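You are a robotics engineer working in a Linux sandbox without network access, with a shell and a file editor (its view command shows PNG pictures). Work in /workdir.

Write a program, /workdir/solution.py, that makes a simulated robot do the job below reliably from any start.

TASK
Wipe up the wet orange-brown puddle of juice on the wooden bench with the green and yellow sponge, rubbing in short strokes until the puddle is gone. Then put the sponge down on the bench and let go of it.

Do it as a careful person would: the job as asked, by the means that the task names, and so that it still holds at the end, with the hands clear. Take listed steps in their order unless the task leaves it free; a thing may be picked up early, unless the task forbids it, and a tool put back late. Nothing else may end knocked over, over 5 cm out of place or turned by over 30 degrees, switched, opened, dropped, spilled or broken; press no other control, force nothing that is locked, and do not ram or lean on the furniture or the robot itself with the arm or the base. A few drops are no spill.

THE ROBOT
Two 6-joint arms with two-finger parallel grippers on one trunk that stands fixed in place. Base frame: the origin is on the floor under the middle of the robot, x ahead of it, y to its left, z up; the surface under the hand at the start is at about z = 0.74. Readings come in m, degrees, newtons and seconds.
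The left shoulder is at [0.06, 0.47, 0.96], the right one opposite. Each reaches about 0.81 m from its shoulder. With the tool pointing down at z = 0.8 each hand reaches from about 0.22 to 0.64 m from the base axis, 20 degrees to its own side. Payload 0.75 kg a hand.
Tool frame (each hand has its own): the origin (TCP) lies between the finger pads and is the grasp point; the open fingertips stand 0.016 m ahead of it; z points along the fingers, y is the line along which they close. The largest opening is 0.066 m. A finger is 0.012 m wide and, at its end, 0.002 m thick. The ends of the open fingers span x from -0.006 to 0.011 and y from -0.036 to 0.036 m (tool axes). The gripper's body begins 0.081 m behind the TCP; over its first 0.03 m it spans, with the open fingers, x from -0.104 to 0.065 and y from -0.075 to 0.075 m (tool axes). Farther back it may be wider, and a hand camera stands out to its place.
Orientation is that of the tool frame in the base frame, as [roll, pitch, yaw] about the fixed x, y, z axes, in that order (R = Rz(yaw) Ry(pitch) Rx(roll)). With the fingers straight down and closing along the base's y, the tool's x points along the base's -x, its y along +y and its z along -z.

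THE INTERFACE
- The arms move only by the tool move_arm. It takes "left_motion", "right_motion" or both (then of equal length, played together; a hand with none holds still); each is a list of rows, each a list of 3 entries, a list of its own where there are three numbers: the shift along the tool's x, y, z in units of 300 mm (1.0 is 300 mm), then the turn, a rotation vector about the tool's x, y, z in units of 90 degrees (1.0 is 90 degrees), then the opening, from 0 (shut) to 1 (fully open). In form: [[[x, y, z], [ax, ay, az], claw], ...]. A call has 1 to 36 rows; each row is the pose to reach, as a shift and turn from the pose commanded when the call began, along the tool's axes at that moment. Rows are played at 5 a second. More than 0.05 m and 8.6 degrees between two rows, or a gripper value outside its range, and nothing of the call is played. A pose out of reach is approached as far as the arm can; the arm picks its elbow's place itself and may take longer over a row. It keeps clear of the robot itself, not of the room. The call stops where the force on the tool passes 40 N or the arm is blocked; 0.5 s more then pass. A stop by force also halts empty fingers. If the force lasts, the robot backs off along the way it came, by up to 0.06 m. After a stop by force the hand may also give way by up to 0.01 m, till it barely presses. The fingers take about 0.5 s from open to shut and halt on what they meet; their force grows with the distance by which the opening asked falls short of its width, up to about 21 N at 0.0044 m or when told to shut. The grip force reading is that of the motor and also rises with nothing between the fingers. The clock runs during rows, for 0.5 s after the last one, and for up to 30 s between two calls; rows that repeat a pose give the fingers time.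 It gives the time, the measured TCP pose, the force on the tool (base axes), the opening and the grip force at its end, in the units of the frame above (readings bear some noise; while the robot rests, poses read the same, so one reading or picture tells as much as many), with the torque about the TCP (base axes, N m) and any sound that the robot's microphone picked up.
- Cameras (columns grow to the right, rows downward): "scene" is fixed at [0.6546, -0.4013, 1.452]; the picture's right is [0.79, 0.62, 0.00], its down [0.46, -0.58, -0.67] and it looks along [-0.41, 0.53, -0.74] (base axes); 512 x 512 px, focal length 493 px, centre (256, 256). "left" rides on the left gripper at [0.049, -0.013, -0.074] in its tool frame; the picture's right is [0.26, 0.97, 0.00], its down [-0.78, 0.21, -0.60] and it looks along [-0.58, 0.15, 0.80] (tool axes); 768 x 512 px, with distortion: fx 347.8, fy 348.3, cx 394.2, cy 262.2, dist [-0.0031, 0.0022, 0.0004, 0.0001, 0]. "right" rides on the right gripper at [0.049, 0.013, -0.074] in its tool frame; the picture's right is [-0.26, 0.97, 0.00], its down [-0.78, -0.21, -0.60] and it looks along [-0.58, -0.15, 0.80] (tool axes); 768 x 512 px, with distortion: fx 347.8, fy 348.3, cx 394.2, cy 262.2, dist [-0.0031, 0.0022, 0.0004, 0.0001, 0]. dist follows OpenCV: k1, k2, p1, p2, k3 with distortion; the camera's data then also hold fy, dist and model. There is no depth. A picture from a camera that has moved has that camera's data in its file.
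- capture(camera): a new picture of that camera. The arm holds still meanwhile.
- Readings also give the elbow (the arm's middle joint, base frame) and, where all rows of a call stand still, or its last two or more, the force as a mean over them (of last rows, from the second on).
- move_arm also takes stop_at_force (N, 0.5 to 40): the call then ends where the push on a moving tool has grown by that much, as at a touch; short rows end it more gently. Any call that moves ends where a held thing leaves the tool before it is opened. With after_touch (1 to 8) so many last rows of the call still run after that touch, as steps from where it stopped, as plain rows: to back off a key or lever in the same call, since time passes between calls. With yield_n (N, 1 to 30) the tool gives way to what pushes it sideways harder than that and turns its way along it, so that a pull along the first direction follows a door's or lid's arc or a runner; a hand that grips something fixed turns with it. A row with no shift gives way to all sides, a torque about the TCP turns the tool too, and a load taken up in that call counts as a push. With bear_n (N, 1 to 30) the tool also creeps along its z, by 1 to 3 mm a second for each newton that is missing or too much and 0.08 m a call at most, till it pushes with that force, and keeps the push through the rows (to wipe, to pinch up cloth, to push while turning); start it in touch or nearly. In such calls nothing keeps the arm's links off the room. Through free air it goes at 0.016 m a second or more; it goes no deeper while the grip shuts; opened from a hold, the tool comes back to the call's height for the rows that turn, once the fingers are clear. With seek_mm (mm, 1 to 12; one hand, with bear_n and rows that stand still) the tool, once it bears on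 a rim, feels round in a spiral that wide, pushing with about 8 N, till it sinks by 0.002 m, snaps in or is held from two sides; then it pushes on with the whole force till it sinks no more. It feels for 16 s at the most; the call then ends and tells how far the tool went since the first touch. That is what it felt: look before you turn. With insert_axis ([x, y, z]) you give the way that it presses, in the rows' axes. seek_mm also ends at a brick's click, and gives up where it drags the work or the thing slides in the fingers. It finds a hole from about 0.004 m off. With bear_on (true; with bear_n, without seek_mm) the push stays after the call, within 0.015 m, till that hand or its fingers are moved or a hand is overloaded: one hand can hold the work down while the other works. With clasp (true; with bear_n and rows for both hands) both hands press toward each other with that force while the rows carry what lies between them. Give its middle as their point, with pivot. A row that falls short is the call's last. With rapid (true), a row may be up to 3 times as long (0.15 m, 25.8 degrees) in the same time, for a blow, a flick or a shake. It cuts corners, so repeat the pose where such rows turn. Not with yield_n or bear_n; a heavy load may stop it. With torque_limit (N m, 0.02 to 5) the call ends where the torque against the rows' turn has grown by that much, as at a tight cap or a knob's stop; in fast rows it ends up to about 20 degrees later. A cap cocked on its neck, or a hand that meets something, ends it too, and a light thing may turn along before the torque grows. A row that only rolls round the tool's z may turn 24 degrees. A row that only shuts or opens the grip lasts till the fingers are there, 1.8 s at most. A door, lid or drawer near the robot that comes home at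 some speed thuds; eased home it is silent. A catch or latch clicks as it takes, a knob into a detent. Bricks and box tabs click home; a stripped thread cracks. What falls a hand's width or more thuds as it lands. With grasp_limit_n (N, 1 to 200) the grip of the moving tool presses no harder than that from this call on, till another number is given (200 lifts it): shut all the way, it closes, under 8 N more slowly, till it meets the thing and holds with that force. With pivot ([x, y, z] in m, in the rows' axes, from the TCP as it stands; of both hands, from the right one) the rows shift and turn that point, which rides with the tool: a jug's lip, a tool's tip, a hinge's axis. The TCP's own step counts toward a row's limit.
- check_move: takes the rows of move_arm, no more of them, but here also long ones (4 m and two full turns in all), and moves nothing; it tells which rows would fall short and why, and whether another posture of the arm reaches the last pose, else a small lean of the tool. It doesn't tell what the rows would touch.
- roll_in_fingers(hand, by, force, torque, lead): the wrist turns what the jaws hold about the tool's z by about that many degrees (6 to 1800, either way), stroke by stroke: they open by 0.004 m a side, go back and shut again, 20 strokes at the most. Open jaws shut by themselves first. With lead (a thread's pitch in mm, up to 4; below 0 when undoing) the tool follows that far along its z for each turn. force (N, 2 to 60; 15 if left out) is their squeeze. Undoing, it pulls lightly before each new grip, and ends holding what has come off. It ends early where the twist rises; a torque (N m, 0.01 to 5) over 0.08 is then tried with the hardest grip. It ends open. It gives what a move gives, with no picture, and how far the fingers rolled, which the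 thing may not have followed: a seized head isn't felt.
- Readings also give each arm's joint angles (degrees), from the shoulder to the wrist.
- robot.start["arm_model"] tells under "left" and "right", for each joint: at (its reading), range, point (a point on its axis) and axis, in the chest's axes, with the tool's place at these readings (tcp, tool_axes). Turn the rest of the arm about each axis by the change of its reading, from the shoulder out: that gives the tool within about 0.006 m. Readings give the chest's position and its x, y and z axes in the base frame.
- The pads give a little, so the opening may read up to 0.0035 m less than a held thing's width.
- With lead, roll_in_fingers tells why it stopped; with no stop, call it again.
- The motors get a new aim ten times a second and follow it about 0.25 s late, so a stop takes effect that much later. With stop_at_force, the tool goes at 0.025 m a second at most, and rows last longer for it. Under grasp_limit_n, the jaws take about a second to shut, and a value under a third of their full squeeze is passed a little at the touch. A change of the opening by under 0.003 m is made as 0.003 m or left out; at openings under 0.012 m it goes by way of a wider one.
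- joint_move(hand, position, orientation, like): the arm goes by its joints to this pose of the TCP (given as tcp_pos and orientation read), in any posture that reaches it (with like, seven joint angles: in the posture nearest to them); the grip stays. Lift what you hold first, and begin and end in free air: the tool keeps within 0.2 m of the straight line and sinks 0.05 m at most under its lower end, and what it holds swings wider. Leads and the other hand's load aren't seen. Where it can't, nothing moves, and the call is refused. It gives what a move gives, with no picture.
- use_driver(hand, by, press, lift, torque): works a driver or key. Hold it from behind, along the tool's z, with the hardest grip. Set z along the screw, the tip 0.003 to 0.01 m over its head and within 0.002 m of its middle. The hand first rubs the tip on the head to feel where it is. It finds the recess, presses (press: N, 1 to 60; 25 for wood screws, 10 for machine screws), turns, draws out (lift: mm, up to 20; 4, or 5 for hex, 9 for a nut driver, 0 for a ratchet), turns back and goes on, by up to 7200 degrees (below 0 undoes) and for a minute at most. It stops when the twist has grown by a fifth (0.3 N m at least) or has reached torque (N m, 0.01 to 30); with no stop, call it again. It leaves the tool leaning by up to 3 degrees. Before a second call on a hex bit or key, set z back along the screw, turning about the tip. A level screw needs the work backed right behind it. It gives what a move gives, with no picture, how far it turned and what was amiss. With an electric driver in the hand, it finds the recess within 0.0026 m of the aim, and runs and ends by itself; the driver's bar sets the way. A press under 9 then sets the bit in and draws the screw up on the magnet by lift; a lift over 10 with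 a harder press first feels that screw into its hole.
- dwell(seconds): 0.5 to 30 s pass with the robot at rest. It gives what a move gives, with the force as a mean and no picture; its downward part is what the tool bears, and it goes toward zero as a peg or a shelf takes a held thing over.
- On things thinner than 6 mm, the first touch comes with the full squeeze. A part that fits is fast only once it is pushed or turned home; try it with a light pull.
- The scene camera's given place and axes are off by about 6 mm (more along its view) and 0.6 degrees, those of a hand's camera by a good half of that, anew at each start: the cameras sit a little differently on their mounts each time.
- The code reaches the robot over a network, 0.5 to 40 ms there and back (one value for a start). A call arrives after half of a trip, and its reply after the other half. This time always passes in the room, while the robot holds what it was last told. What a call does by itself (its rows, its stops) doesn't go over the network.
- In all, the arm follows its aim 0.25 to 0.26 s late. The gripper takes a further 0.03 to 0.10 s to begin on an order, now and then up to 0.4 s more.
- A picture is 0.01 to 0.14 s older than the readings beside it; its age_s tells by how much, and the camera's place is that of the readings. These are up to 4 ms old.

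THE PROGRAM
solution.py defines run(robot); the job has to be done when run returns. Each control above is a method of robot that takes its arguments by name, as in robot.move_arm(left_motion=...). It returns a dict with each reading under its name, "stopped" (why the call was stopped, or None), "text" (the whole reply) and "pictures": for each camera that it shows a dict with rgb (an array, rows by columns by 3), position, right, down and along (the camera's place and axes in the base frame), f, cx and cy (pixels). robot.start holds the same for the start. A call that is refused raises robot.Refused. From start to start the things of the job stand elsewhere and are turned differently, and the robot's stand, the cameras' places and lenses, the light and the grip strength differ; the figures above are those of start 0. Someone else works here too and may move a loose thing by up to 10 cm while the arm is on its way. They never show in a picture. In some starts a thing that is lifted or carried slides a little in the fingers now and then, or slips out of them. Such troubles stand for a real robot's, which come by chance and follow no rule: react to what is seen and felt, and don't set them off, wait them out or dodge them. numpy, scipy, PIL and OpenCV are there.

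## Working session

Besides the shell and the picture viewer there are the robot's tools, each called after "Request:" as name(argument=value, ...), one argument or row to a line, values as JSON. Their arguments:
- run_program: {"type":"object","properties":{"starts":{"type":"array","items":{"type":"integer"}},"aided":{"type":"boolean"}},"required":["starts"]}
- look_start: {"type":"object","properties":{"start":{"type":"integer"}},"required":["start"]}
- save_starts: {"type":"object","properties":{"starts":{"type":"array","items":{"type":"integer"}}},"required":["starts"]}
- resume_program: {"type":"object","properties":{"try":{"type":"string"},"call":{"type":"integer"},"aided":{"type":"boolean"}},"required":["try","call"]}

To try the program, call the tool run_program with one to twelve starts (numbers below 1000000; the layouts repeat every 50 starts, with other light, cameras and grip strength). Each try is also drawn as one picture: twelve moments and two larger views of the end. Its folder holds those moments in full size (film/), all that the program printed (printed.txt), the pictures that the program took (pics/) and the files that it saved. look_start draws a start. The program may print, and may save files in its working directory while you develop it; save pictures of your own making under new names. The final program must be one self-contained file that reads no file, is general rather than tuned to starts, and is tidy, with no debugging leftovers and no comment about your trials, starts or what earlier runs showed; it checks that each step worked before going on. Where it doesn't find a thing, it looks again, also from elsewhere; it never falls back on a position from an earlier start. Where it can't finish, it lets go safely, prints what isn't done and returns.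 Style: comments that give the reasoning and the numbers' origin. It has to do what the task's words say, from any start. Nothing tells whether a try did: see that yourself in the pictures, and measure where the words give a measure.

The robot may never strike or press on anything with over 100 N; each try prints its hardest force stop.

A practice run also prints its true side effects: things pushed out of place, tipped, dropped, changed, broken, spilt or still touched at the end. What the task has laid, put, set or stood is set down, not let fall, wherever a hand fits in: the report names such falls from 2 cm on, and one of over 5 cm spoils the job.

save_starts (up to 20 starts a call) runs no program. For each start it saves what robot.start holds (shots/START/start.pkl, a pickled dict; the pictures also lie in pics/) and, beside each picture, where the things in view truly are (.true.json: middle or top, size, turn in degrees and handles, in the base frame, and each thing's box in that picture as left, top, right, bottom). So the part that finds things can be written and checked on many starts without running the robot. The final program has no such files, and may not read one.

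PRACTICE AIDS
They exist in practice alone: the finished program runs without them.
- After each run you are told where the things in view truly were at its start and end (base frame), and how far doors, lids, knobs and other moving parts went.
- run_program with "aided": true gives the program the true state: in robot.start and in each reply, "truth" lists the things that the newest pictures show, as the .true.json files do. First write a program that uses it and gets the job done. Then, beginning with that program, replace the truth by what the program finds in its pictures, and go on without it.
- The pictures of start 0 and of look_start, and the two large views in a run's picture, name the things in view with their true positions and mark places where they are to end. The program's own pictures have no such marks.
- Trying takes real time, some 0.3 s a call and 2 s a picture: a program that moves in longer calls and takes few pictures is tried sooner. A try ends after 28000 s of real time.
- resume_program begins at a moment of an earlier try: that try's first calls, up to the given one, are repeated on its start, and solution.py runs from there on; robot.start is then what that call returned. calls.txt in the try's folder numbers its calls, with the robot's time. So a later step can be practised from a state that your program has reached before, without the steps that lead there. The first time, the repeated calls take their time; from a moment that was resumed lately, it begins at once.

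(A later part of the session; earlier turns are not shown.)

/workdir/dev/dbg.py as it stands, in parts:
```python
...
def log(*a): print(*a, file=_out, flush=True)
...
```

```bash
cd /workdir && sed -n 330,640p dev/final.py
```

```text
def find_puddle(view):
    """The map's mask of the largest patch that is half as red as juice and 6 to 16 cm across, or None."""
    best = max(blobs(redness(view) > 0.1, 5), key=np.sum, default=None)
    return best if best is not None and 0.0025 < best.sum() * CELL ** 2 < 0.02 else None


def juice_in(view, patch, level):
    """The places of spots from 4 mm on that are redder than `level`, in the patch or within 12 mm of it."""
    spots = blobs((redness(view) > level) & (distance_to(patch) < 0.012), 2)
    return MAP[np.any(spots + [np.zeros_like(patch)], axis=0)]


# ---------------------------------------------------------------------------------------- the arms

class Arm:
    """One arm with its camera.

    The arm rests up to a centimetre off its command. Each move is therefore sent as the step from the
    pose that is read to the pose that is wanted: the standing offset stays in the command and cancels.
    """

    def __init__(self, robot, hand):
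        self.robot, self.hand, self.claw = robot, hand, 1.0
        self.note(robot.start)
        view = View(robot.start["pictures"][hand])
        self.mount_place = self.axes.T @ (view.place - self.tcp)
        self.mount_axes = self.axes.T @ view.axes
        self.mount_shift, self.mount_support = np.zeros(3), 0.0
        # The arm model's joints 1, 3 and 5 are the shoulder, the elbow and the wrist.
        model = robot.start["arm_model"][hand]
        points = np.array(model["point"])
        self.shoulder = robot.start["chest position"] + points[1] @ np.array(robot.start["chest axes"])
        self.span = np.linalg.norm(points[3] - points[1]) + np.linalg.norm(points[5] - points[3])
        self.hand_length = np.linalg.norm(model["tcp"] - points[5])
        # Set with each grip: the TCP's height, and the tool's axes less their heading, with the sponge on the bench.
        self.rest_z = self.posture = None

    def note(self, reply):
        self.tcp = np.array(reply[self.hand + "_tcp_pos"])
        self.axes = Rot.from_euler("xyz", reply[self.hand + "_orientation"], degrees=True).as_matrix()
        self.grip = reply[self.hand + "_grip_force"]

    def motion(self, poses):
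        """Poses as rows: along the tool's axes, in units of 0.3 m and 90 degrees."""
        return {self.hand + "_motion": [[(self.axes.T @ (tcp - self.tcp) / 0.3).tolist(),
                                         (turn_of(self.axes.T @ axes) / (np.pi / 2)).tolist(), self.claw]
                                        for tcp, axes in poses]}

    def play(self, poses, **options):
        """Go through the poses; gives the reason if the call was stopped."""
        reply = self.robot.move_arm(**self.motion(poses), **options)
        self.note(reply)
        return reply["stopped"]

    def outward(self, point):
        """The heading from the shoulder to a point: the one at which the wrist is not twisted."""
        return bearing(point - self.shoulder)

    def line(self, start, end, step):
        """Poses along a straight line, within the 8.6 degrees of a row; the wrist never turns through its back."""
        (p, a), (q, b) = start, end
        yaw = (wrap(heading_of(b) - self.outward(q)) + self.outward(q)
               - wrap(heading_of(a) - self.outward(p)) - self.outward(p))
        rest = turn_of(turn(-yaw * UP) @ b @ a.T)
        count = int(np.ceil(max(np.linalg.norm(q - p) / step, (abs(yaw) + np.linalg.norm(rest)) / np.radians(8), 1)))
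        return [(p + t * (q - p), turn(t * yaw * UP) @ turn(t * rest) @ a) for t in np.arange(1, count + 1) / count]

    def go(self, tcp, axes=None, step=0.03, settle=1):
        """Move straight to a pose, `step` a row, and stay for `settle` rows. A call holds 36 rows at most."""
        end = tcp, self.axes if axes is None else axes
        poses = self.line((self.tcp, self.axes), end, step)
        if len(poses) + settle > 36:
            if stopped := self.play(poses[:min(len(poses) // 2, 36)]):
                return stopped
            poses = self.line((self.tcp, self.axes), end, step)[:36 - settle]
        return self.play(poses + poses[-1:] * settle)

    def spare_reach(self, tcp, axes):
        """How much farther from the shoulder the wrist could go than this pose needs."""
        return self.span - np.linalg.norm(tcp - self.hand_length * axes[:, 2] - self.shoulder, axis=-1)

    def can_reach(self, poses):
        """The robot's own word on the poses and the way there, which includes keeping clear of itself."""
        path = self.line((self.tcp, self.axes), poses[0], step=0.1)[::3] + poses
        return "every row is in reach" in self.robot.check_move(**self.motion(path))["text"]

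    def set_claw(self, claw):
        """Four rows outlast the fingers' 0.5 s and their delay; a call that is cut short is given again."""
        self.claw = claw
        for _ in range(3):
            if not self.go(self.tcp, settle=3):
                return

    def rise(self):
        """Straight up, clear of all that lies on this part of the bench, before any long move."""
        if self.tcp[2] < BENCH_Z + 0.12:
            self.go(np.r_[self.tcp[:2], BENCH_Z + 0.16])

    def park(self):
        """High up on the arm's own side, out of the way of the other arm and of the scene camera."""
        tcp = np.array([0.30, 0.36 * np.sign(self.shoulder[1]), BENCH_Z + 0.26])
        if np.linalg.norm(tcp - self.tcp) > 0.03:
            self.rise()
            self.go(tcp, tool_axes(self.outward(tcp), 0), step=0.04, settle=0)

    def look(self):
        """A picture of the hand's camera, its place corrected by the best fit of the open fingers so far."""
        view = View(self.robot.capture(camera=self.hand)["pictures"][self.hand])
        self.axes = view.axes @ self.mount_axes.T
        self.tcp = view.place - self.axes @ self.mount_place
        if self.claw == 1.0 and self.mount_support < 0.95:
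            shift, support = fit_fingers(view, self.tcp, self.axes)
            if support > max(self.mount_support, 0.5):
                self.mount_shift, self.mount_support = shift, support
        view.place = view.place + self.axes @ self.mount_shift
        return view

    def look_at(self, point):
        """The camera looks some 40 degrees ahead of the fingers: from here the point shows above their tips."""
        frame = turn(self.outward(point) * UP)
        self.rise()
        self.go(point + frame @ [-0.08, 0, 0.19], frame @ tool_axes(0, np.radians(5)), step=0.04, settle=2)
        return self.look()


# ---------------------------------------------------------------------------------------- taking the sponge

def tips_in(arm, sponge):
    """Where the point between the fingertips is: along, across and above the sponge's top."""
    return sponge.axes.T @ (arm.tcp + arm.axes @ TIPS - sponge.top)


def roll_in(arm, sponge):
    return np.arcsin(sponge.axes[:, 2] @ arm.axes[:, 1])


def skew_in(arm, sponge):
    return np.arcsin(sponge.axes[:, 0] @ arm.axes[:, 1])


def levelled(sponge):
    """The sponge truly lies level, so the tilt that it shows is the wrist's error; this turn takes it out."""
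    return Rot.align_vectors([UP], [sponge.axes[:, 2]])[0].as_matrix()


def square_up(arm, sponge, shift, step):
    """Turn the fingers parallel to the sponge's sides, about their tips, and shift them in its frame."""
    axes = turn(skew_in(arm, sponge) * UP) @ turn(-roll_in(arm, sponge) * sponge.axes[:, 0]) @ arm.axes
    arm.go(arm.tcp + (arm.axes - axes) @ TIPS + levelled(sponge) @ sponge.axes @ shift, axes, step)


def push_side(arm, top, heading):
    """The way across the sponge that leads away from the shoulder: drawing in, the soft arm would sink."""
    return 1 if turn(heading * UP)[:, 1] @ (top - arm.shoulder) > 0 else -1


def approach_point(height, lean, side):
    """The fingertips' way down, in the sponge's frame.

    Higher up they hang back, so that they hide little of the sponge. The last 25 mm slant sideways:
    no joint then reverses, which would lose millimetres in its friction.
    """
    back = 0.002 + height * np.tan(lean) + np.clip(0.5 * (height - 0.02), 0, 0.025)
    return np.array([-back, -side * (0.8 * min(height, 0.025) - 0.001), height])


def grasp_poses(arm, top, heading, lean):
    """The poses that a grasp needs: hovering, at the sponge's top, and down round the sponge, pushed 10 mm."""
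    side, frame = push_side(arm, top, heading), turn(heading * UP)
    rolled, upright = tool_axes(heading, lean, side * ROLL), tool_axes(heading, lean)
    return [(top + frame @ approach_point(0.08, lean, side) - rolled @ TIPS, rolled),
            (top - rolled @ TIPS, rolled),
            (top + frame @ [0, side * 0.01, -DEPTH] - upright @ TIPS, upright)]


def look_again(arm, last):
    """The sponge after a small step; None if it is lost, or has shifted or tipped more than a nudge does."""
    sponge = follow_sponge(arm.look(), last)
    steady = (sponge and np.linalg.norm(sponge.top - last.top) < 0.015
              and np.linalg.norm(turn_of(sponge.axes @ last.axes.T)) < np.radians(8))
    return sponge if steady else None


def descend(arm, sponge, lean):
    """Come down to just above the sponge, about halving the distance between two looks."""
    side = push_side(arm, sponge.top, heading_of(arm.axes))
    for height in (0.045, 0.025, 0.015, 0.008):
        high = height > 0.02  # lower down, a turn would upset the tips' place by more than it mends
        axes = sponge.axes @ tool_axes(0, lean, side * ROLL) if high else arm.axes
        aim = sponge.top + sponge.axes @ approach_point(height, lean, side) - axes @ TIPS
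        arm.go(arm.tcp + levelled(sponge) @ (aim - arm.tcp), axes, step=0.015 if high else 0.006, settle=2)
        if (sponge := look_again(arm, sponge)) is None:
            return None
    return sponge


def slip_over(arm, sponge):
    """Get the fingers round the sponge, as with a shoehorn; tells whether they are seen to be round it.

    The lower finger comes down beside the sponge and nudges it along the bench. Touching the one side,
    it leaves the whole play to the other finger, which then passes the far edge.
    """
    side, level, flat = np.sign(roll_in(arm, sponge)), levelled(sponge) @ sponge.axes, sponge.axes[:, 2]
    for _ in range(15):  # 4 mm down and 3.2 mm sideways a step, the slant of the way so far
        along, across, height = tips_in(arm, sponge) * [1, side, 1]
        half = 0.033 * abs(np.sin(roll_in(arm, sponge)))  # each tip is this far above or below their middle
        if height < -half - 0.002:
            square_up(arm, sponge, [0, 0, -DEPTH - height], step=0.002)
            sponge = look_again(arm, sponge)
            if sponge and tips_in(arm, sponge)[2] < -2 / 3 * DEPTH and abs(roll_in(arm, sponge)) < ROLL:
                return True
            break
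        # The upper finger keeps above the pad until it is over the edge; the lower one pushes only from beside it.
        drop = 0.004 if across > -0.0003 else np.clip(height + half - 0.004, 0, 0.004)
        push = 0.0032 if height < half else np.clip(0.0005 - across, 0, 0.0032)
        arm.go(arm.tcp + level @ [np.clip(-0.002 - along, -0.002, 0.002), side * push, -drop], step=0.003)
        sponge = look_again(arm, sponge)
        # A finger that lands on the pad tips the sponge; the fit alone wavers by half as much as this.
        if sponge is None or angle_between(sponge.axes[:, 2], flat) > np.radians(4):
            break
    # Out by the way they came, the fingers let a tipped sponge fall back flat.
    arm.go(arm.tcp + level @ [0, -side * 0.012, 0.03], step=0.004)
    return False


def holding(arm):
    """Empty fingers at rest read next to nothing, the squeezed sponge about 5 N."""
    return arm.grip > 2.0


def squeeze(arm):
    """Close on the sponge and tell whether it is there; empty fingers are opened again."""
    arm.set_claw(SQUEEZE)
    if holding(arm):
        return True
    arm.set_claw(1.0)
    return False


def pick_up(arm, sponge, lean):
    sponge = descend(arm, sponge, lean)
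    held = sponge and slip_over(arm, sponge) and squeeze(arm)
    arm.rest_z, arm.posture = arm.tcp[2], turn(-heading_of(arm.axes) * UP) @ arm.axes
    if not held:
        raise NotHeld


# ---------------------------------------------------------------------------------------- using the sponge

def check_grip(arm):
    """The grip force is the test: the soft sponge can end a call as having "left the tool" while it is held."""
    if not holding(arm):
        raise NotHeld


def bring(arm, point, height, axes, step):
    """Bring the sponge to `height` over a point, again if the joints' friction leaves it over 9 mm off."""
    tcp = np.r_[point[:2], arm.rest_z + height]
    for _ in range(4):
        stopped = arm.go(tcp, axes, step)
        check_grip(arm)
        if not stopped and np.linalg.norm(tcp - arm.tcp) < 0.009:
            return


def carry(arm, point):
    """Lift the sponge and take it level to a point, where it points away from the shoulder."""
    bring(arm, arm.tcp, CARRY, None, 0.008)
    bring(arm, point, CARRY, turn(arm.outward(point) * UP) @ arm.posture, 0.02)


def touch_down(arm, force):
    """Lower the sponge to just over the bench, then let the arm feel its way until it bears with `force` (N)."""
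    bring(arm, arm.tcp, 0.003, None, 0.005)
    arm.play([(arm.tcp, arm.axes)] * 6, bear_n=force)


def spread_over(low, high, cover):
    """Middles of strips that reach `cover` to each side and overlap by half, from `low` to `high`."""
    count = int(np.ceil((high - low) / cover - 1))
    return np.linspace(low + cover, high - cover, count) if count > 1 else [(low + high) / 2]


def rubbing_places(arm, wet, margin):
    """Where to rub so that the wet cells and the margin are covered, and the direction of the strokes.

    The strokes run across the line from the shoulder: the first joint makes them, and the height holds.
    """
    frame = turn(arm.outward(np.r_[wet.mean(0), 0]) * UP)[:, :2]
    local = wet @ frame[:2]
    low, high = local.min(0) - margin, local.max(0) + margin
    # The sponge wipes with its length less the round corners, and with its squeezed width of 44 mm.
    # The arm trails by more than a row and cuts the turns, so it makes about two thirds of a stroke.
    lanes = spread_over(low[0], high[0], LENGTH / 2 - 0.005)
    centres = spread_over(low[1], high[1], STROKE / 3 + 0.022)
    return [frame @ [lane, centre] for k, lane in enumerate(lanes)
            for centre in (centres[::-1] if k % 2 else centres)], frame[:, 1]


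def rub(arm, wet, margin):
    """Rub to and fro twice at each place, at 0.1 m/s and with 3 N: the foam lies flat but stays in the grip."""
    places, across = rubbing_places(arm, wet, margin)
    carry(arm, places[0])
    touch_down(arm, 2)
    axes = turn((bearing(across) - np.pi / 2) * UP) @ arm.posture
    for place in places:
        ways = [-1, 1, -1, 1, -1, 0]
        while ways:
            ends = [(place + arm.tcp[2] * UP + way * STROKE / 2 * across, axes) for way in ways]
```

```bash
cd /workdir && sed -n 640,900p dev/final.py
```

```text
            ends = [(place + arm.tcp[2] * UP + way * STROKE / 2 * across, axes) for way in ways]
            strokes = [arm.line(a, b, step=0.021) for a, b in zip([(arm.tcp, arm.axes)] + ends, ends)]
            stopped = arm.play(sum(strokes, [])[:36], bear_n=3)
            check_grip(arm)
            # After a stop, go on with the stroke that was cut short; one is struck off at least, so this ends.
            row = re.search(r"row (\d+)", stopped or "")
            done = np.searchsorted(np.cumsum([len(stroke) for stroke in strokes]), int(row[1])) if row else len(ways)
            ways = ways[max(done, 1):]


# ---------------------------------------------------------------------------------------- letting go

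def back_out(arm):
    """Without sight: back by more than half the sponge's length, and up by the depth of the grip."""
    arm.go(arm.tcp + turn(heading_of(arm.axes) * UP) @ [-0.065, 0, DEPTH], step=0.006)


def between_fingers(arm, sponge):
    """Squarely so, and with a third of the grip's depth at least."""
    along, across, height = tips_in(arm, sponge)
    return (abs(along) < LENGTH / 2 and abs(across) < 0.012 and height < -DEPTH / 3
            and max(abs(skew_in(arm, sponge)), abs(roll_in(arm, sponge))) < 2 * ROLL)


def slide_off(arm):
    """Open the fingers and draw them back along the sponge; tells whether it was seen to stay behind.

    Going straight up, fingers with so little play could wedge the sponge, lift it and let it fall.
    """
    arm.set_claw(1.0)
    guess = Sponge(arm.tcp + arm.axes @ TIPS + DEPTH * UP, turn(heading_of(arm.axes) * UP), 0)
    laid = sponge = follow_sponge(arm.look(), guess)
    if not (laid and lies_flat(laid) and between_fingers(arm, laid)):
        back_out(arm)
        return False
    for way in (0.006, 0.02, 0.02, 0.02, 0.02, 0.02):  # the short first step mainly centres the fingers
        _, across, height = tips_in(arm, sponge)
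        # The arm sinks as it draws in, so the tips are kept up, 13 mm under the sponge's top.
        square_up(arm, sponge, [-way, -across, np.clip(-0.013 - height, 0, 0.007)], step=0.006)
        sponge = follow_sponge(arm.look(), sponge)
        if (sponge is None or np.linalg.norm(sponge.top - laid.top) > 0.03
                or angle_between(sponge.axes[:, 2], laid.axes[:, 2]) > np.radians(7)):
            return False  # it is dragged along or tipped
        if tips_in(arm, sponge)[0] < -LENGTH / 2 - 0.012:  # a finger's width behind its end
            return True
    return False


def let_go(arm, spot):
    """Leave the sponge on the bench. The hand rises only once it is seen or felt to be empty."""
    for _ in range(4):
        if slide_off(arm) or not squeeze(arm):
            arm.rise()
            return
        with suppress(NotHeld):
            carry(arm, spot)
            touch_down(arm, 1)
    raise Stuck("the sponge clings to the open fingers")


# ---------------------------------------------------------------------------------------- the job

class Job:
    def __init__(self, robot):
        self.robot = robot
        self.left, self.right = Arm(robot, "left"), Arm(robot, "right")
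        self.puddle = self.close_up = None  # the puddle's mask as first found, and as the left camera sees it
        self.offset = np.zeros(2)           # half the way from the first of these to the second
        self.wet = None                     # the places that are still to be wiped
        self.spot = None                    # where the sponge is laid down
        self.rounds, self.failures, self.dry = 0, Counter(), False

    def scene(self):
        return View(self.robot.capture(camera="scene")["pictures"]["scene"])

    def views(self):
        """Fresh views for a search: the scene camera with the arms out of its way, then each hand's own side."""
        self.left.park()
        self.right.park()
        yield self.scene(), True
        for arm in (self.right, self.left):
            for x, y in ((0.42, 0.1), (0.34, -0.06), (0.5, 0.04), (0.48, 0.28)):
                yield arm.look_at(np.array([x, y * np.sign(arm.shoulder[1]), BENCH_Z])), False
            arm.park()

    def search_puddle(self):
        for view, _ in self.views():
            if (puddle := find_puddle(view)) is not None:
                return view, puddle
        raise Stuck("no puddle is to be seen")

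    def search_sponge(self):
        for view, fixed in self.views():
            if sponge := find_sponge(view, fixed):
                return sponge
        raise Stuck("the sponge is not to be seen lying flat on the bench")

    def choose_spot(self, view, sponge):
        """A place on bare wood, well in reach of both arms and, if it can be, 0.1 m from the juice."""
        points = np.dstack([MAP, np.full(MAP.shape[:2], BENCH_Z + HEIGHT)])
        spare = np.minimum(*(arm.spare_reach(points, tool_axes(0, 0)) for arm in (self.left, self.right)))
        strange = (abs(redness(view)) > 0.08) & (np.linalg.norm(MAP - sponge.top[:2], axis=2) > 0.09)
        clutter = cv2.blur(strange.astype(np.float32), (65, 65))  # 13 cm: the sponge and the fingers' way out
        score = np.minimum(spare, 0.08) + 2 * np.minimum(distance_to(self.puddle), 0.1) - 0.3 * clutter
        # The hands reach in to 0.22 m; nearer than 0.30 m they would have no room to back off the sponge.
        score[(MAP[..., 0] < 0.30) | (spare < 0.02)] = -np.inf
        return points[np.unravel_index(score.argmax(), score.shape)]

    def survey(self):
        """Find the puddle, the sponge and a spot for it; gives the sponge."""
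        view = View(self.robot.start["pictures"]["scene"])
        sponge, self.puddle = find_sponge(view, fixed=True), find_puddle(view)
        if self.puddle is None:
            view, self.puddle = self.search_puddle()
        sponge = sponge or self.search_sponge()
        self.wet, self.spot = MAP[self.puddle], self.choose_spot(view, sponge)
        # The last check is made from this same pose, so it is known to show the juice, and where.
        self.right.park()
        close_up = find_puddle(self.left.look_at(middle(self.puddle)))
        if close_up is not None and (close_up & self.puddle).any():
            # Each camera is off by a centimetre or two, and in its own way, so the aim is midway between them.
            self.close_up, self.offset = close_up, (middle(close_up) - middle(self.puddle))[:2] / 2
            self.wet = np.vstack([self.wet + self.offset, MAP[close_up] - self.offset])
        return sponge

    def grasp_options(self, sponge):
        """Ways to take the sponge across its width, best first: arm, heading, lean, and whether it can then wipe."""
        places = np.array(rubbing_places(self.left, self.wet, MARGIN)[0]) + (BENCH_Z + HEIGHT) * UP
        options = []
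        for arm in (self.left, self.right):
            for heading in bearing(sponge.axes[:, 0]) + np.array([0, np.pi]):
                swing = abs(wrap(heading - arm.outward(sponge.top)))
                for lean in np.radians([5, 15, 25, 35, -5, -15, -25]):  # leaning out gains 35 mm for 10 degrees
                    spare = min(arm.spare_reach(*pose) for pose in grasp_poses(arm, sponge.top, heading, lean))
                    at_juice = arm.spare_reach(places, tool_axes(arm.outward(places.mean(0)), lean)).min()
                    wipes = arm is self.left and at_juice > 0.015
                    # Best are a lean of 7 degrees, little twist, and an elbow that is not stretched out, where its
                    # friction reads as tens of newtons. Changing hands is put level with a lean of 30 degrees.
                    cost = (3 * (lean - np.radians(7)) ** 2 + 0.3 * max(swing - np.radians(70), 0)
                            + 20 * max(0.03 - spare, 0) + (8 * max(0.04 - at_juice, 0) if wipes else 0.45)
                            + 0.04 * self.failures[arm, lean])
                    if spare > 0.005 and swing < np.radians(135):  # short of the end of the wrist's range
                        options.append((cost, arm, heading, lean, wipes))
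        return [option[1:] for option in sorted(options, key=lambda option: option[0])]

    def plan_grasp(self, sponge):
        """The best option that the robot confirms, if possible with 15 mm to spare toward its stand; or None."""
        options = self.grasp_options(sponge)
        for slack in (0.015, 0):
            for arm, heading, lean, wipes in options:
                (self.right if arm is self.left else self.left).park()
                arm.rise()
                if arm.can_reach(grasp_poses(arm, sponge.top - [slack, 0, 0], heading, lean)):
                    return arm, heading, lean, wipes
        return None

    def wipe(self):
        """Rub, take the sponge aside, and rub once more if the scene camera plainly shows juice."""
        wet = self.wet
        for _ in range(2):
            # Juice that is left shows that the aim was off, so each further round reaches wider.
            rub(self.left, wet, min(MARGIN + 0.005 * self.rounds, 0.04))
            self.rounds += 1
            carry(self.left, self.spot)
            wet = juice_in(self.scene(), self.puddle, 0.14) + self.offset  # the foam, near by, reads up to 0.13
            if not len(wet):
                return

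    def attempt(self, sponge):
        """Take the sponge, wipe with it or bring it over, and lay it down.

        Gives the sponge as it was last seen (None if it was not), and whether the wiping ran to its end.
        """
        if not (plan := self.plan_grasp(sponge)):  # before giving up, make sure that it still lies there
            sponge = self.search_sponge()
            if not (plan := self.plan_grasp(sponge)):
                raise Stuck("the sponge lies out of reach")
        arm, heading, lean, wipes = plan
        arm.go(*grasp_poses(arm, sponge.top, heading, lean)[0])
        seen = find_sponge(arm.look())
        if seen is None:
            return None, False
        # Farther off than the two cameras' errors together, it has been moved, and the plan no longer holds.
        seen = facing(seen, heading)
        if (np.linalg.norm((seen.top - sponge.top)[:2]) > 0.035
                or abs(wrap(bearing(seen.axes[:, 0]) - heading)) > np.radians(17)):
            return seen, False
        try:
            pick_up(arm, seen, lean)
            if wipes:
                self.wipe()
            else:
                carry(arm, self.spot)
            touch_down(arm, 1)
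        except NotHeld:
            self.failures[arm, lean] += 1
            wipes = False
        let_go(arm, self.spot)
        return find_sponge(arm.look()), wipes

    def juice_left(self):
        """Wet places: by a close look, which shows even a film, then by the scene camera with the arm away."""
        if self.close_up is not None:
            wet = juice_in(self.left.look_at(middle(self.puddle)), self.close_up, 0.05)  # just over the grain
            if len(wet):
                return wet - self.offset
        self.left.park()
        return juice_in(self.scene(), self.puddle, 0.1) + self.offset

    def work(self):
        sponge = self.survey()
        for _ in range(ATTEMPTS):
            sponge, wiped = self.attempt(sponge)
            if wiped:
                self.wet = self.juice_left()
                self.dry = not len(self.wet)
            sponge = sponge or self.search_sponge()
            if self.dry:
                return
        raise Stuck("juice is still to be seen" if wiped else "the sponge could not be kept in the grip")


def run(robot):
    job = Job(robot)
    try:
        job.work()
    except (Stuck, robot.Refused) as why:
        print("Not done:", "laying the sponge down;" if job.dry else "wiping up the juice;", why)
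    for arm in (job.left, job.right):
        if arm.claw < 1.0:  # whatever has gone wrong, the sponge is set down before the fingers open
            with suppress(NotHeld):
                touch_down(arm, 1)
            arm.set_claw(1.0)
            back_out(arm)
        arm.park()
```

```bash
cd /workdir && grep -n -B8 -A8 "STOP rub" runs/016_start30/log.txt | cut -c1-330; cat dev/dbg.py | head -120
```

```text
50-  carry  t 62.1 tcp [318.2 -55.3 763.9] F [ 1.  -1.3 -4.1] gap 46.8 grip 5.2 
51-  carry  t 63.5 tcp [317.8 -55.2 770.3] F [ 1.1  0.5 -8.5] gap 46.8 grip 6.1 
52-  carry  t 64.6 tcp [320.3 -59.8 781.1] F [-1.2  2.5 -6.6] gap 46.8 grip 5.6 
53-  carry  t 67.3 tcp [357.7 118.7 783.9] F [  9.6 -11.7  -7.9] gap 46.5 grip 5.3 
54-  touch_down t 68.9 tcp [362.1 115.4 784.9] F [-0.2 -0.7  5.2] gap 46.5 grip 5.7 
55-  touch_down t 70.4 tcp [359.3 118.5 769.4] F [ 2.6 -2.7  5.9] gap 46.5 grip 5.1 
56-  touch_down t 72.2 tcp [359.1 119.  764.4] F [-3.6  4.9  8. ] gap 46.8 grip 5.5 
57-  rub    t 75.9 tcp [357.5 117.8 761.4] F [-4.9 -0.2  7. ] gap 46.8 grip 6.2 
58:  STOP rub t 80.0 tcp [388.1 148.5 759.6] F [1.7 0.4 2.4] gap 45.6 grip 5.3 stopped in row 15 (left hand): the held thing left the tool
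59-  rub    t 80.7 tcp [387.6 149.4 759.5] F [-1.4  0.7 -0.5] gap 45.6 grip 5.4 
60-  rub    t 84.6 tcp [413.3 116.5 759.5] F [-3.7 -1.  10.2] gap 45.0 grip 3.4 
61:  STOP rub t 86.8 tcp [391.6 101.3 759.4] F [2.4 2.6 2.3] gap 45.6 grip 5.0 stopped in row 8 (left hand): the held thing left the tool
62-  rub    t 89.3 tcp [380.2  85.7 759.5] F [-5.2  1.   7.8] gap 45.6 grip 5.8 
63:  STOP rub t 90.5 tcp [388.3  72.8 759.2] F [  9.7 -13.6  -0.9] gap 45.6 grip 5.5 stopped in row 3 (left hand): the force on the tool passed its limit at 40 N (the readings are from after the stop)
64-  rub    t 93.8 tcp [406.7  64.  759.3] F [-2.1 -2.1  7.6] gap 45.6 grip 6.2 
65-  rub    t 97.3 tcp [443.  101.3 759.4] F [ 2.6 -3.3  9. ] gap 45.3 grip 4.5 
66-  carry  t 98.7 tcp [438.6 105.6 760.6] F [10.2 -9.6 -5.7] gap 45.6 grip 6.1 
67-  carry  t 100.0 tcp [437.5 106.4 770.5] F [-1.2  1.3 -9.2] gap 45.6 grip 5.8 
68-  carry  t 101.2 tcp [443.2 101.3 780.6] F [-1.1  1.2 -7.9] gap 45.6 grip 5.9 
69-  carry  t 103.7 tcp [307.1   1.1 783.7] F [-1.3  4.3 -3.8] gap 45.6 grip 6.0 
70-left 0.14 0 max 0.032 nan 0.00
71-  touch_down t 105.4 tcp [309.   -5.1 784.6] F [-1.5  4.7  5.3] gap 45.6 grip 5.6 


# ======== practice overlay
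import sys as _sys
np.set_printoptions(precision=1, suppress=True, linewidth=200)
_out = open('log.txt', 'w')
def log(*a): print(*a, file=_out, flush=True)
_S = dict(arm=None, shots=0)
def _caller():
    f = _sys._getframe(2)
    while f.f_code.co_name in ('look_again', 'go', 'bring', '_w'): f = f.f_back
    return f.f_code.co_name
_TAG = dict(descend='down', slip_over='diag', slide_off='out', attempt='see')
def _state(tag, sponge):
    arm = _S['arm']
    if sponge is None: return log('  %-6s' % tag, '#%d' % _S['shots'], 'NONE')
    H = turn(heading_of(arm.axes) * UP).T
    sponge = facing(sponge, heading_of(arm.axes))
    log('  %-6s' % tag, '#%d' % _S['shots'], 'q %.2f' % sponge.support, 'tips', tips_in(arm, sponge) * 1000, 'roll %.1f' % np.degrees(roll_in(arm, sponge)),
        'yaw %.1f' % -np.degrees(skew_in(arm, sponge)), 'n', np.degrees(H @ sponge.axes[:, 2])[:2], 'top', sponge.top * 1000, 'z %.1f' % (arm.tcp[2] * 1000))
def _wrap(owner, name, after):
    f = getattr(owner, name) if owner else globals()[name]
    def _w(*a, **k):
        c = _caller()
        try:
            r = f(*a, **k)
        except NotHeld:
            if name in ('check_grip', 'pick_up'): log('NOTHELD in', name, c)
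            raise
        after(c, r, *a, **k)
        return r
    setattr(owner, name, _w) if owner else globals().__setitem__(name, _w)
def _a_note(c, r, arm, reply): arm.reply = reply
_wrap(Arm, 'note', _a_note)
def _a_look(c, r, arm):
    _S['arm'] = arm; _S['shots'] += 1
_wrap(Arm, 'look', _a_look)
def _a_play(c, r, arm, poses, **k):
    p = arm.reply
    if r or c in ('rub', 'carry', 'touch_down', 'set_claw'):
        log('  %-6s' % (('STOP ' if r else '') + c), 't %.1f' % p['time'], 'tcp', arm.tcp * 1000, 'F', np.array(p[arm.hand + '_ft_force']), 'gap %.1f' % (p[arm.hand + '_finger_gap'] * 1000), 'grip', arm.grip, (r or '').split(';')[0])
    for line in p['text'].splitlines():
        if 'sound' in line.lower() or 'thud' in line.lower() or 'short' in line.lower(): log('TEXT', c, line[:200])
_wrap(Arm, 'play', _a_play)
_wrap(None, 'fit_fingers', lambda c, r, *a: log('  mount', r[0] * 1000, '%.2f' % r[1]))
_wrap(None, 'follow_sponge', lambda c, r, *a: _state(_TAG.get(c, c), r))
def _a_find(c, r, view, fixed=False):
    if c == 'attempt': _state('see', r)
    elif c != 'follow_sponge': log('find', c, fixed, None if r is None else (r.top * 1000, round(r.support, 2)))
_wrap(None, 'find_sponge', _a_find)
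_wrap(None, 'check_grip', lambda *a: None)
_wrap(None, 'pick_up', lambda c, r, arm, *a: log('held z %.1f gap %.1f grip %.1f' % (arm.tcp[2] * 1000, arm.reply[arm.hand + '_finger_gap'] * 1000, arm.grip)))
_wrap(None, 'slide_off', lambda c, r, *a: r or log('SLIDE_OFF failed'))
_wrap(None, 'back_out', lambda c, r, *a: log('BACK_OUT'))
_wrap(None, 'squeeze', lambda c, r, *a: c == 'let_go' and log('REGRIP', r))
def _a_juice(c, r, view, patch, level):
    red = redness(view)
    np.savez_compressed(('red%d' if level < 0.1 else 'scene%d') % _S['shots'], red=red, ref=patch)
    log('left', level, len(r) * 4, 'max %.3f' % np.nanmax(np.r_[0, red[distance_to(patch) < 0.012]]), 'nan %.2f' % np.isnan(red[patch]).mean())
_wrap(None, 'juice_in', _a_juice)
_wrap(Job, 'survey', lambda c, r, j: log('puddle', middle(j.puddle)[:2] * 1000, j.puddle.sum() * 4, 'ref', None if j.close_up is None else ((middle(j.close_up) - middle(j.puddle))[:2] * 1000, int(j.close_up.sum() * 4)), 'spot', j.spot[:2] * 1000))
_wrap(Job, 'plan_grasp', lambda c, r, j, s: log('NOPLAN') if r is None else log('grasp', r[0].hand, s.top[:2] * 1000, 'swing %.0f lean %.0f' % (np.degrees(wrap(r[1] - r[0].outward(s.top))), np.degrees(r[2])), 'wipes', r[3]))
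_wrap(Job, 'work', lambda c, r, j: log('END dry', j.dry, 'rounds', j.rounds, 't', j.left.reply['time']))
```

```bash
cd /workdir && sed -n 1,52p runs/016_start30/log.txt | cut -c1-200; sed -n 70,100p runs/016_start30/log.txt | cut -c1-200; ls runs/016_start30
```

```text
FAULT finger-7+5
find survey True (array([358.3, -28.7, 772. ]), np.float64(1.0))
  mount [ 4.6  1.2 -3.5] 1.00
puddle [402.7 111.5] 5312 ref (array([-7.8, -6. ]), 5168) spot [300.   0.]
grasp left [358.3 -28.7] swing 3 lean 5 wipes True
  see    #2 q 1.00 tips [-38.2  17.2  75.2] roll -5.1 yaw -0.4 n [1.1 3.1] top [356.2 -28.7 772.8] z 863.8
  down   #3 q 1.00 tips [-17.2  15.5  45.8] roll -7.1 yaw -0.3 n [0.8 3.7] top [357.8 -28.1 773. ] z 833.9
  down   #4 q 0.91 tips [-7.4 17.5 24.8] roll -7.3 yaw 0.1 n [0.5 4.5] top [358.9 -27.6 773. ] z 812.4
  down   #5 q 0.90 tips [-2.5 14.5 13.4] roll -8.0 yaw 0.1 n [0.4 3.9] top [359.2 -27.3 772.8] z 801.1
  down   #6 q 1.00 tips [-1.9  6.2  7.9] roll -8.6 yaw -0.0 n [0.4 3.4] top [359.2 -26.9 772.6] z 796.0
  diag   #7 q 1.00 tips [-0.3 10.   5.1] roll -8.6 yaw -0.2 n [0.4 3.2] top [359.4 -26.7 772.5] z 794.4
  diag   #8 q 1.00 tips [-2.5  6.4 -0.8] roll -8.7 yaw -0.2 n [0.4 3.2] top [359.7 -26.5 772.3] z 788.5
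  diag   #9 q 1.00 tips [-2.9  6.2 -1.1] roll -9.0 yaw -1.1 n [0.3 2.9] top [357.4 -28.6 772.3] z 788.3
  diag   #10 q 1.00 tips [-3.2  6.2 -1.1] roll -9.1 yaw -1.6 n [0.3 2.8] top [355.4 -30.2 772.3] z 788.2
  diag   #11 q 1.00 tips [-3.2  6.1 -1.3] roll -9.1 yaw -1.7 n [0.4 2.8] top [352.7 -32.7 772.2] z 788.0
  diag   #12 q 1.00 tips [-2.6  6.2 -1.1] roll -9.1 yaw -0.3 n [0.4 2.9] top [350.5 -35.3 772. ] z 788.0
  diag   #13 q 1.00 tips [-2.5  6.2 -0.9] roll -9.0 yaw -0.2 n [0.4 3. ] top [347.6 -38.3 772.4] z 788.6
  diag   #14 q 1.00 tips [-2.3  6.1 -1.8] roll -9.1 yaw 0.2 n [0.4 2.8] top [346.1 -40.2 772.3] z 787.6
  diag   #15 q 1.00 tips [-2.1  6.1 -1.8] roll -9.1 yaw 0.4 n [0.4 2.9] top [344.1 -42.2 772.3] z 787.6
  diag   #16 q 1.00 tips [-2.1  6.1 -1.8] roll -9.2 yaw 0.5 n [0.4 2.8] top [341.8 -44.5 772.1] z 787.4
  diag   #17 q 1.00 tips [-2.5  6.1 -1.8] roll -9.3 yaw -0.2 n [0.4 2.7] top [339.5 -46.3 772.2] z 787.5
  diag   #18 q 1.00 tips [-2.7  6.1 -1.8] roll -9.3 yaw -0.6 n [0.4 2.6] top [337.  -48.2 772.1] z 787.4
  diag   #19 q 1.00 tips [-2.4  6.1 -1.9] roll -9.3 yaw -0.1 n [0.5 2.6] top [334.8 -50.8 772.2] z 787.5
  diag   #20 q 1.00 tips [-2.5  6.1 -1.9] roll -9.4 yaw -0.2 n [0.5 2.6] top [332.1 -53.3 772. ] z 787.2
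  diag   #21 q 1.00 tips [-2.3  6.1 -1.7] roll -9.2 yaw -0.0 n [0.5 2.7] top [330.  -55.2 772.2] z 787.5
NOTHELD in pick_up attempt
  set_claw t 34.8 tcp [335.3 -44.2 792.1] F [-0.2 -2.1 -8.3] gap 66.0 grip 0.1 
  out    #22 q 0.94 tips [-10.1   8.8   3.8] roll -8.4 yaw -0.4 n [0.6 3.5] top [329.5 -55.3 772.8] z 791.9
BACK_OUT
SLIDE_OFF failed
  set_claw t 39.6 tcp [301.3   8.7 814.8] F [ 2.4 -3.7 -6.9] gap 45.0 grip 0.0 
  set_claw t 41.2 tcp [301.3   7.9 815. ] F [ 11.8 -16.7  -5.2] gap 66.0 grip 0.1 
REGRIP False
  see    #23 q 1.00 tips [-77.4  10.1 106. ] roll -8.9 yaw -0.8 n [1.3 3. ] top [324.6 -57.7 773. ] z 895.9
grasp left [324.6 -57.7] swing 8 lean 15 wipes True
  see    #24 q 1.00 tips [-46.3  13.4  85.4] roll -5.2 yaw -0.2 n [1.  2.6] top [327.5 -55.5 771.2] z 873.1
  down   #25 q 1.00 tips [-24.6  15.1  63.2] roll -7.7 yaw -0.6 n [0.7 2.9] top [328.7 -55.7 771.7] z 850.6
  down   #26 q 0.91 tips [-10.3  19.5  27.5] roll -7.6 yaw 0.1 n [0.5 3.5] top [330.5 -55.  772.2] z 814.7
  down   #27 q 0.91 tips [-5.7 13.6 14.1] roll -7.3 yaw 0.2 n [0.5 3.8] top [330.9 -54.8 771.8] z 801.1
  down   #28 q 1.00 tips [-3.8  5.4  7.3] roll -7.9 yaw 0.1 n [0.5 3.3] top [331.  -54.2 771.6] z 794.8
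  diag   #29 q 1.00 tips [-2.  -0.8  4. ] roll -8.1 yaw 0.1 n [0.5 3. ] top [331.  -54.4 771.6] z 790.9
  diag   #30 q 1.00 tips [-1.8 -3.5  0.1] roll -8.4 yaw 0.1 n [0.6 2.8] top [331.1 -53.9 771.5] z 787.0
  diag   #31 q 0.97 tips [-1.4 -5.5 -2.6] roll -8.8 yaw -0.1 n [0.6 2.4] top [331.  -53.9 771.1] z 784.0
  diag   #32 q 0.99 tips [-1.1 -5.7 -4.7] roll -8.7 yaw 0.0 n [0.7 2.5] top [329.  -56.  771.2] z 782.0
  diag   #33 q 0.99 tips [-0.8 -5.9 -6.8] roll -8.5 yaw 0.3 n [0.7 2.6] top [326.8 -58.2 771. ] z 779.7
  diag   #34 q 0.97 tips [  0.6  -6.6 -10.1] roll -7.9 yaw 3.0 n [0.7 3.2] top [324.7 -59.2 771.2] z 776.7
  diag   #35 q 0.97 tips [ -2.7  -5.7 -22. ] roll -1.2 yaw -1.1 n [0.6 2.1] top [322.9 -59.3 769.5] z 764.0
  set_claw t 61.0 tcp [320.4 -58.8 764.7] F [-6.  13.4  4.1] gap 46.8 grip 5.4 
held z 764.7 gap 46.8 grip 5.4
  carry  t 62.1 tcp [318.2 -55.3 763.9] F [ 1.  -1.3 -4.1] gap 46.8 grip 5.2 
  carry  t 63.5 tcp [317.8 -55.2 770.3] F [ 1.1  0.5 -8.5] gap 46.8 grip 6.1 
  carry  t 64.6 tcp [320.3 -59.8 781.1] F [-1.2  2.5 -6.6] gap 46.8 grip 5.6 
left 0.14 0 max 0.032 nan 0.00
  touch_down t 105.4 tcp [309.   -5.1 784.6] F [-1.5  4.7  5.3] gap 45.6 grip 5.6 
  touch_down t 106.9 tcp [306.9  -1.1 769.7] F [ 1.5 -3.3  5.7] gap 45.6 grip 5.8 
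  touch_down t 108.7 tcp [306.5   0.1 765.2] F [-3.1  5.9  5.3] gap 45.6 grip 5.7 
  set_claw t 110.2 tcp [306.   -0.2 765. ] F [-2.9  6.7  4.3] gap 65.7 grip 0.1 
  out    #36 q 0.91 tips [ -2.9  -0.7 -22.1] roll -0.0 yaw -0.7 n [0.4 2.2] top [309.   -1.8 770. ] z 764.4
  out    #37 q 0.82 tips [-11.9  -0.  -28.6] roll -0.0 yaw -0.3 n [0.  2.1] top [309.5  -2.  770.3] z 758.3
  out    #38 q 0.92 tips [-36.2  -0.1 -26.6] roll 0.6 yaw 0.0 n [-0.5  2.7] top [310.4  -2.  769.8] z 759.4
  out    #39 q 0.99 tips [-56.4  -3.  -18.7] roll -0.7 yaw -0.3 n [-0.4  2. ] top [310.8  -2.1 769.6] z 767.1
  out    #40 q 1.00 tips [-75.3   0.7 -12. ] roll -0.2 yaw -0.3 n [-0.2  2. ] top [311.   -1.5 769.7] z 773.9
  see    #41 q 1.00 tips [-81.4   2.9 109.1] roll 0.3 yaw 0.4 n [1.  2.5] top [302.8  -4.5 769.4] z 896.2
left 0.05 0 max 0.029 nan 0.00
left 0.1 0 max 0.041 nan 0.00
END dry True rounds 1 t 121.7
calls.txt
film
film.png
log.txt
pics
printed.txt
red42.npz
scene35.npz
scene42.npz
solution.py
```

```bash
cd /workdir && for d in runs/01[2-6]_start*; do echo -n "$d: "; grep -E "^held|  rub " $d/log.txt | awk '/^held/{printf "| held %s rub:", $3} /rub/{ s=$0; sub(/.*tcp \[/,"",s); sub(/\].*/,"",s); n=split(s,a," "); printf " %s", a[3]}'; echo; done
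```

```text
runs/012_start0:  760.5 759. 758.4 757.8 757.4 756.4
runs/012_start1:  763.9 763.2 762.6 761.1 760.7 760.3
runs/012_start17:  762.2 761.5 760.6 759.9 759. 758.7
runs/012_start19:  762.5 760.2 759.7 759.2 758.9 758.4
runs/012_start2:  761. 759.7 760.6 759.8 760.6 760.2
runs/012_start3:  768.2 767.7 769. 767.5 767.9 768.3
runs/012_start5:  764.5 762.6 762.5 762.1 762.2 761.7
runs/012_start6:  762.1 759.8 760.6 759.8 760.7 760.1
runs/013_start10:  766.4 766. 765.8 764.8 764.3 763.7
runs/013_start11:  763.1 761.2 761.7 760.6 761.2 760.7
runs/013_start12:  762.4 761.3 760.7 759.5 759.1 758.5
runs/013_start13:  761.7 761.5 761.2 760.1 759.4 758.8 757.7
runs/013_start3:  766.8 766.4 766.6 765.3 765.7 765.1
runs/013_start4:  758. 754.5 755.2 755.5 755.6 755.8 755.4 755.6 755.5 754.9 753.6 753.7 754.6 755. 755.2 755.
runs/013_start7:  764. 762.8 761.7 761.1 760.7 760.
runs/013_start9:  763.3 762.8 761.9 761.4 760.4 759.8
runs/014_start15: | held 764.2 rub:| held 766.9 rub: 762.1 762.4 761.2 760.2 759.7 759.3
runs/014_start16: | held 769.0 rub:| held 771.4 rub: 765.3 762.3 762.5 761.8 761.7 761.1
runs/014_start18: | held 766.4 rub: 762.3 761.7 761.4 760.7 760.8 760.6
runs/014_start20: | held 767.9 rub:| held 767.3 rub: 762.3 761.2 759.7 759. 758.6 757.7
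runs/014_start21: | held 767.7 rub:| held 770.4 rub: 764. 763.2 762. 761.3 761. 760.3
runs/014_start22: | held 763.8 rub: 763. 761.4 762.2 761.1 762.4 761.8
runs/014_start23: | held 766.1 rub:| held 765.5 rub: 761.6 760.7 759.9 759.3 759. 758.1
runs/014_start24: | held 766.4 rub:| held 770.9 rub: 765. 765.1 764.1 762.9 762.5 762.5
runs/014_start27: | held 763.8 rub: 759.7 757.2 755.7 755.1 755. 755.
runs/014_start28: | held 766.6 rub:| held 768.8 rub: 762.8 761.9 760.9 760.1 759.5 758.8
runs/014_start31: | held 770.9 rub: 764.4 764.4 763.4 762.6 762.1 761.5
runs/014_start32: | held 767.3 rub:| held 773.0 rub: 766.5 764.9 765.1 763.6 763.8 763.3
runs/015_start25: | held 770.2 rub:| held 766.9 rub: 762. 761.2 759.9 759.2 759. 757.7
runs/015_start26: | held 767.5 rub:| held 767.7 rub: 763.3 762.6 762.2 761.7 760.5 760.
runs/015_start29: 
runs/015_start30: | held 769.2 rub:| held 766.5 rub: 762.6 760.3 759.2 758.6 759.1 758.
runs/015_start33: | held 772.6 rub: 764.5 761.2| held 765.3 rub: 760.8 759.8 758.9 757.7 758.1 757.4| held 766.8 rub: 761.7
runs/015_start34: 
runs/015_start35: | held 772.5 rub: 766.9| held 772.3 rub: 767. 764.7 763.6 761.7 761.6 760.1
runs/015_start36: | held 770.3 rub: 764. 763. 762.6 761.7 761.5 760.6
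runs/015_start37: | held 767.2 rub:| held 770.8 rub: 764.5 763.5 762.6 761.5 760.7 760.3
runs/015_start38: | held 768.0 rub:| held 764.0 rub:
runs/016_start26: | held 768.1 rub:| held 767.2 rub: 762.7 762.2 760.7 759.6 759.2 758.5
runs/016_start29: | held 767.3 rub: 761.9 760.3 759.3 758.3 758. 757.6
runs/016_start30: | held 764.7 rub: 761.4 759.5 759.5 759.5 759.3 759.4
runs/016_start34: | held 770.4 rub:| held 769.8 rub: 764.2 762.2 760.4 759.8 759.8 759.6
runs/016_start36: | held 771.0 rub: 764.4 762.4 761.9 761.2 760.1 758.8
runs/016_start38: | held 768.1 rub:| held 764.8 rub:
```

```bash
cd /workdir && for d in runs/014_start* runs/013_start* runs/012_start*; do python3 - "$d" <<'E'
import re,sys
d=sys.argv[1]
L=open(d+'/log.txt').read().splitlines()
rub=[];out=None;seen=False;last=None
for l in L:
    if re.match(r'\s+(STOP )?rub',l):
        m=re.search(r'tcp \[([^\]]*)\]',l); rub.append(float(m[1].split()[2])); seen=True
    if not seen and l.strip().startswith(('diag','sq','seat')) and 'tips' in l:
        last=(float(re.search(r'tips \[([^\]]*)\]',l)[1].split()[2]), float(l.split()[-1]))
    if seen and out is None and l.strip().startswith('out') and 'tips' in l:
        out=(float(re.search(r'tips \[([^\]]*)\]',l)[1].split()[2]), float(l.split()[-1]))
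if rub and out: print(d, 'grasp',last,'release',out,'min rub z',min(rub),'clearance est %.1f'%(32+out[0]-(out[1]-min(rub))), 'by grasp %.1f'%(32+last[0]-(last[1]-min(rub))) if last else '')
E
done
```

```text
runs/014_start15 grasp (-18.7, 766.6) release (-17.9, 767.3) min rub z 759.3 clearance est 6.1 by grasp 6.0
runs/014_start16 grasp (-18.8, 771.3) release (-6.5, 782.5) min rub z 761.1 clearance est 4.1 by grasp 3.0
runs/014_start18 grasp (-17.7, 765.9) release (-16.9, 765.1) min rub z 760.6 clearance est 10.6 by grasp 9.0
runs/014_start20 grasp (-19.5, 766.9) release (-6.5, 779.2) min rub z 757.7 clearance est 4.0 by grasp 3.3
runs/014_start21 grasp (-18.3, 770.2) release (-9.6, 778.6) min rub z 760.3 clearance est 4.1 by grasp 3.8
runs/014_start22 grasp (-18.2, 764.7) release (-20.1, 765.3) min rub z 761.1 clearance est 7.7 by grasp 10.2
runs/014_start23 grasp (-18.4, 765.8) release (-14.7, 768.6) min rub z 758.1 clearance est 6.8 by grasp 5.9
runs/014_start24 grasp (-17.2, 771.0) release (-16.8, 770.9) min rub z 762.5 clearance est 6.8 by grasp 6.3
runs/014_start27 grasp (-21.2, 763.0) release (-20.1, 762.7) min rub z 755.0 clearance est 4.2 by grasp 2.8
runs/014_start28 grasp (-19.4, 768.8) release (-12.2, 774.2) min rub z 758.8 clearance est 4.4 by grasp 2.6
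runs/014_start31 grasp (-17.9, 770.7) release (-23.0, 764.7) min rub z 761.5 clearance est 5.8 by grasp 4.9
runs/014_start32 grasp (-19.4, 773.3) release (-15.8, 776.0) min rub z 763.3 clearance est 3.5 by grasp 2.6
runs/013_start10 grasp (-10.8, 778.4) release (-18.6, 768.7) min rub z 763.7 clearance est 8.4 by grasp 6.5
runs/013_start11 grasp (-7.3, 778.8) release (-25.8, 760.5) min rub z 760.6 clearance est 6.3 by grasp 6.5
runs/013_start12 grasp (-7.6, 777.1) release (-28.5, 756.8) min rub z 758.5 clearance est 5.2 by grasp 5.8
runs/013_start13 grasp (-10.0, 774.0) release (-18.7, 764.9) min rub z 757.7 clearance est 6.1 by grasp 5.7
runs/013_start3 grasp (-11.1, 777.9) release (-22.4, 765.1) min rub z 765.1 clearance est 9.6 by grasp 8.1
runs/013_start4 grasp (-9.9, 772.2) release (-22.7, 758.2) min rub z 753.6 clearance est 4.7 by grasp 3.5
runs/013_start7 grasp (-8.0, 778.8) release (-18.5, 767.8) min rub z 760.0 clearance est 5.7 by grasp 5.2
runs/013_start9 grasp (-7.3, 778.1) release (-23.4, 762.6) min rub z 759.8 clearance est 5.8 by grasp 6.4
runs/012_start0 grasp (-8.0, 775.3) release (-1.1, 781.8) min rub z 756.4 clearance est 5.5 by grasp 5.1
runs/012_start1 grasp (-8.1, 777.2) release (-7.6, 776.2) min rub z 760.3 clearance est 8.5 by grasp 7.0
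runs/012_start17 grasp (-9.0, 776.8) release (-4.3, 781.1) min rub z 758.7 clearance est 5.3 by grasp 4.9
runs/012_start19 grasp (-7.2, 777.4) release (-13.3, 770.2) min rub z 758.4 clearance est 6.9 by grasp 5.8
runs/012_start2 grasp (-7.5, 773.4) release (-5.1, 776.4) min rub z 759.7 clearance est 10.2 by grasp 10.8
runs/012_start3 grasp (-8.7, 780.9) release (-1.8, 786.6) min rub z 767.5 clearance est 11.1 by grasp 9.9
runs/012_start5 grasp (-7.3, 781.5) release (-2.1, 785.9) min rub z 761.7 clearance est 5.7 by grasp 4.9
runs/012_start6 grasp (-11.2, 771.5) release (-4.9, 776.1) min rub z 759.8 clearance est 10.8 by grasp 9.1
```

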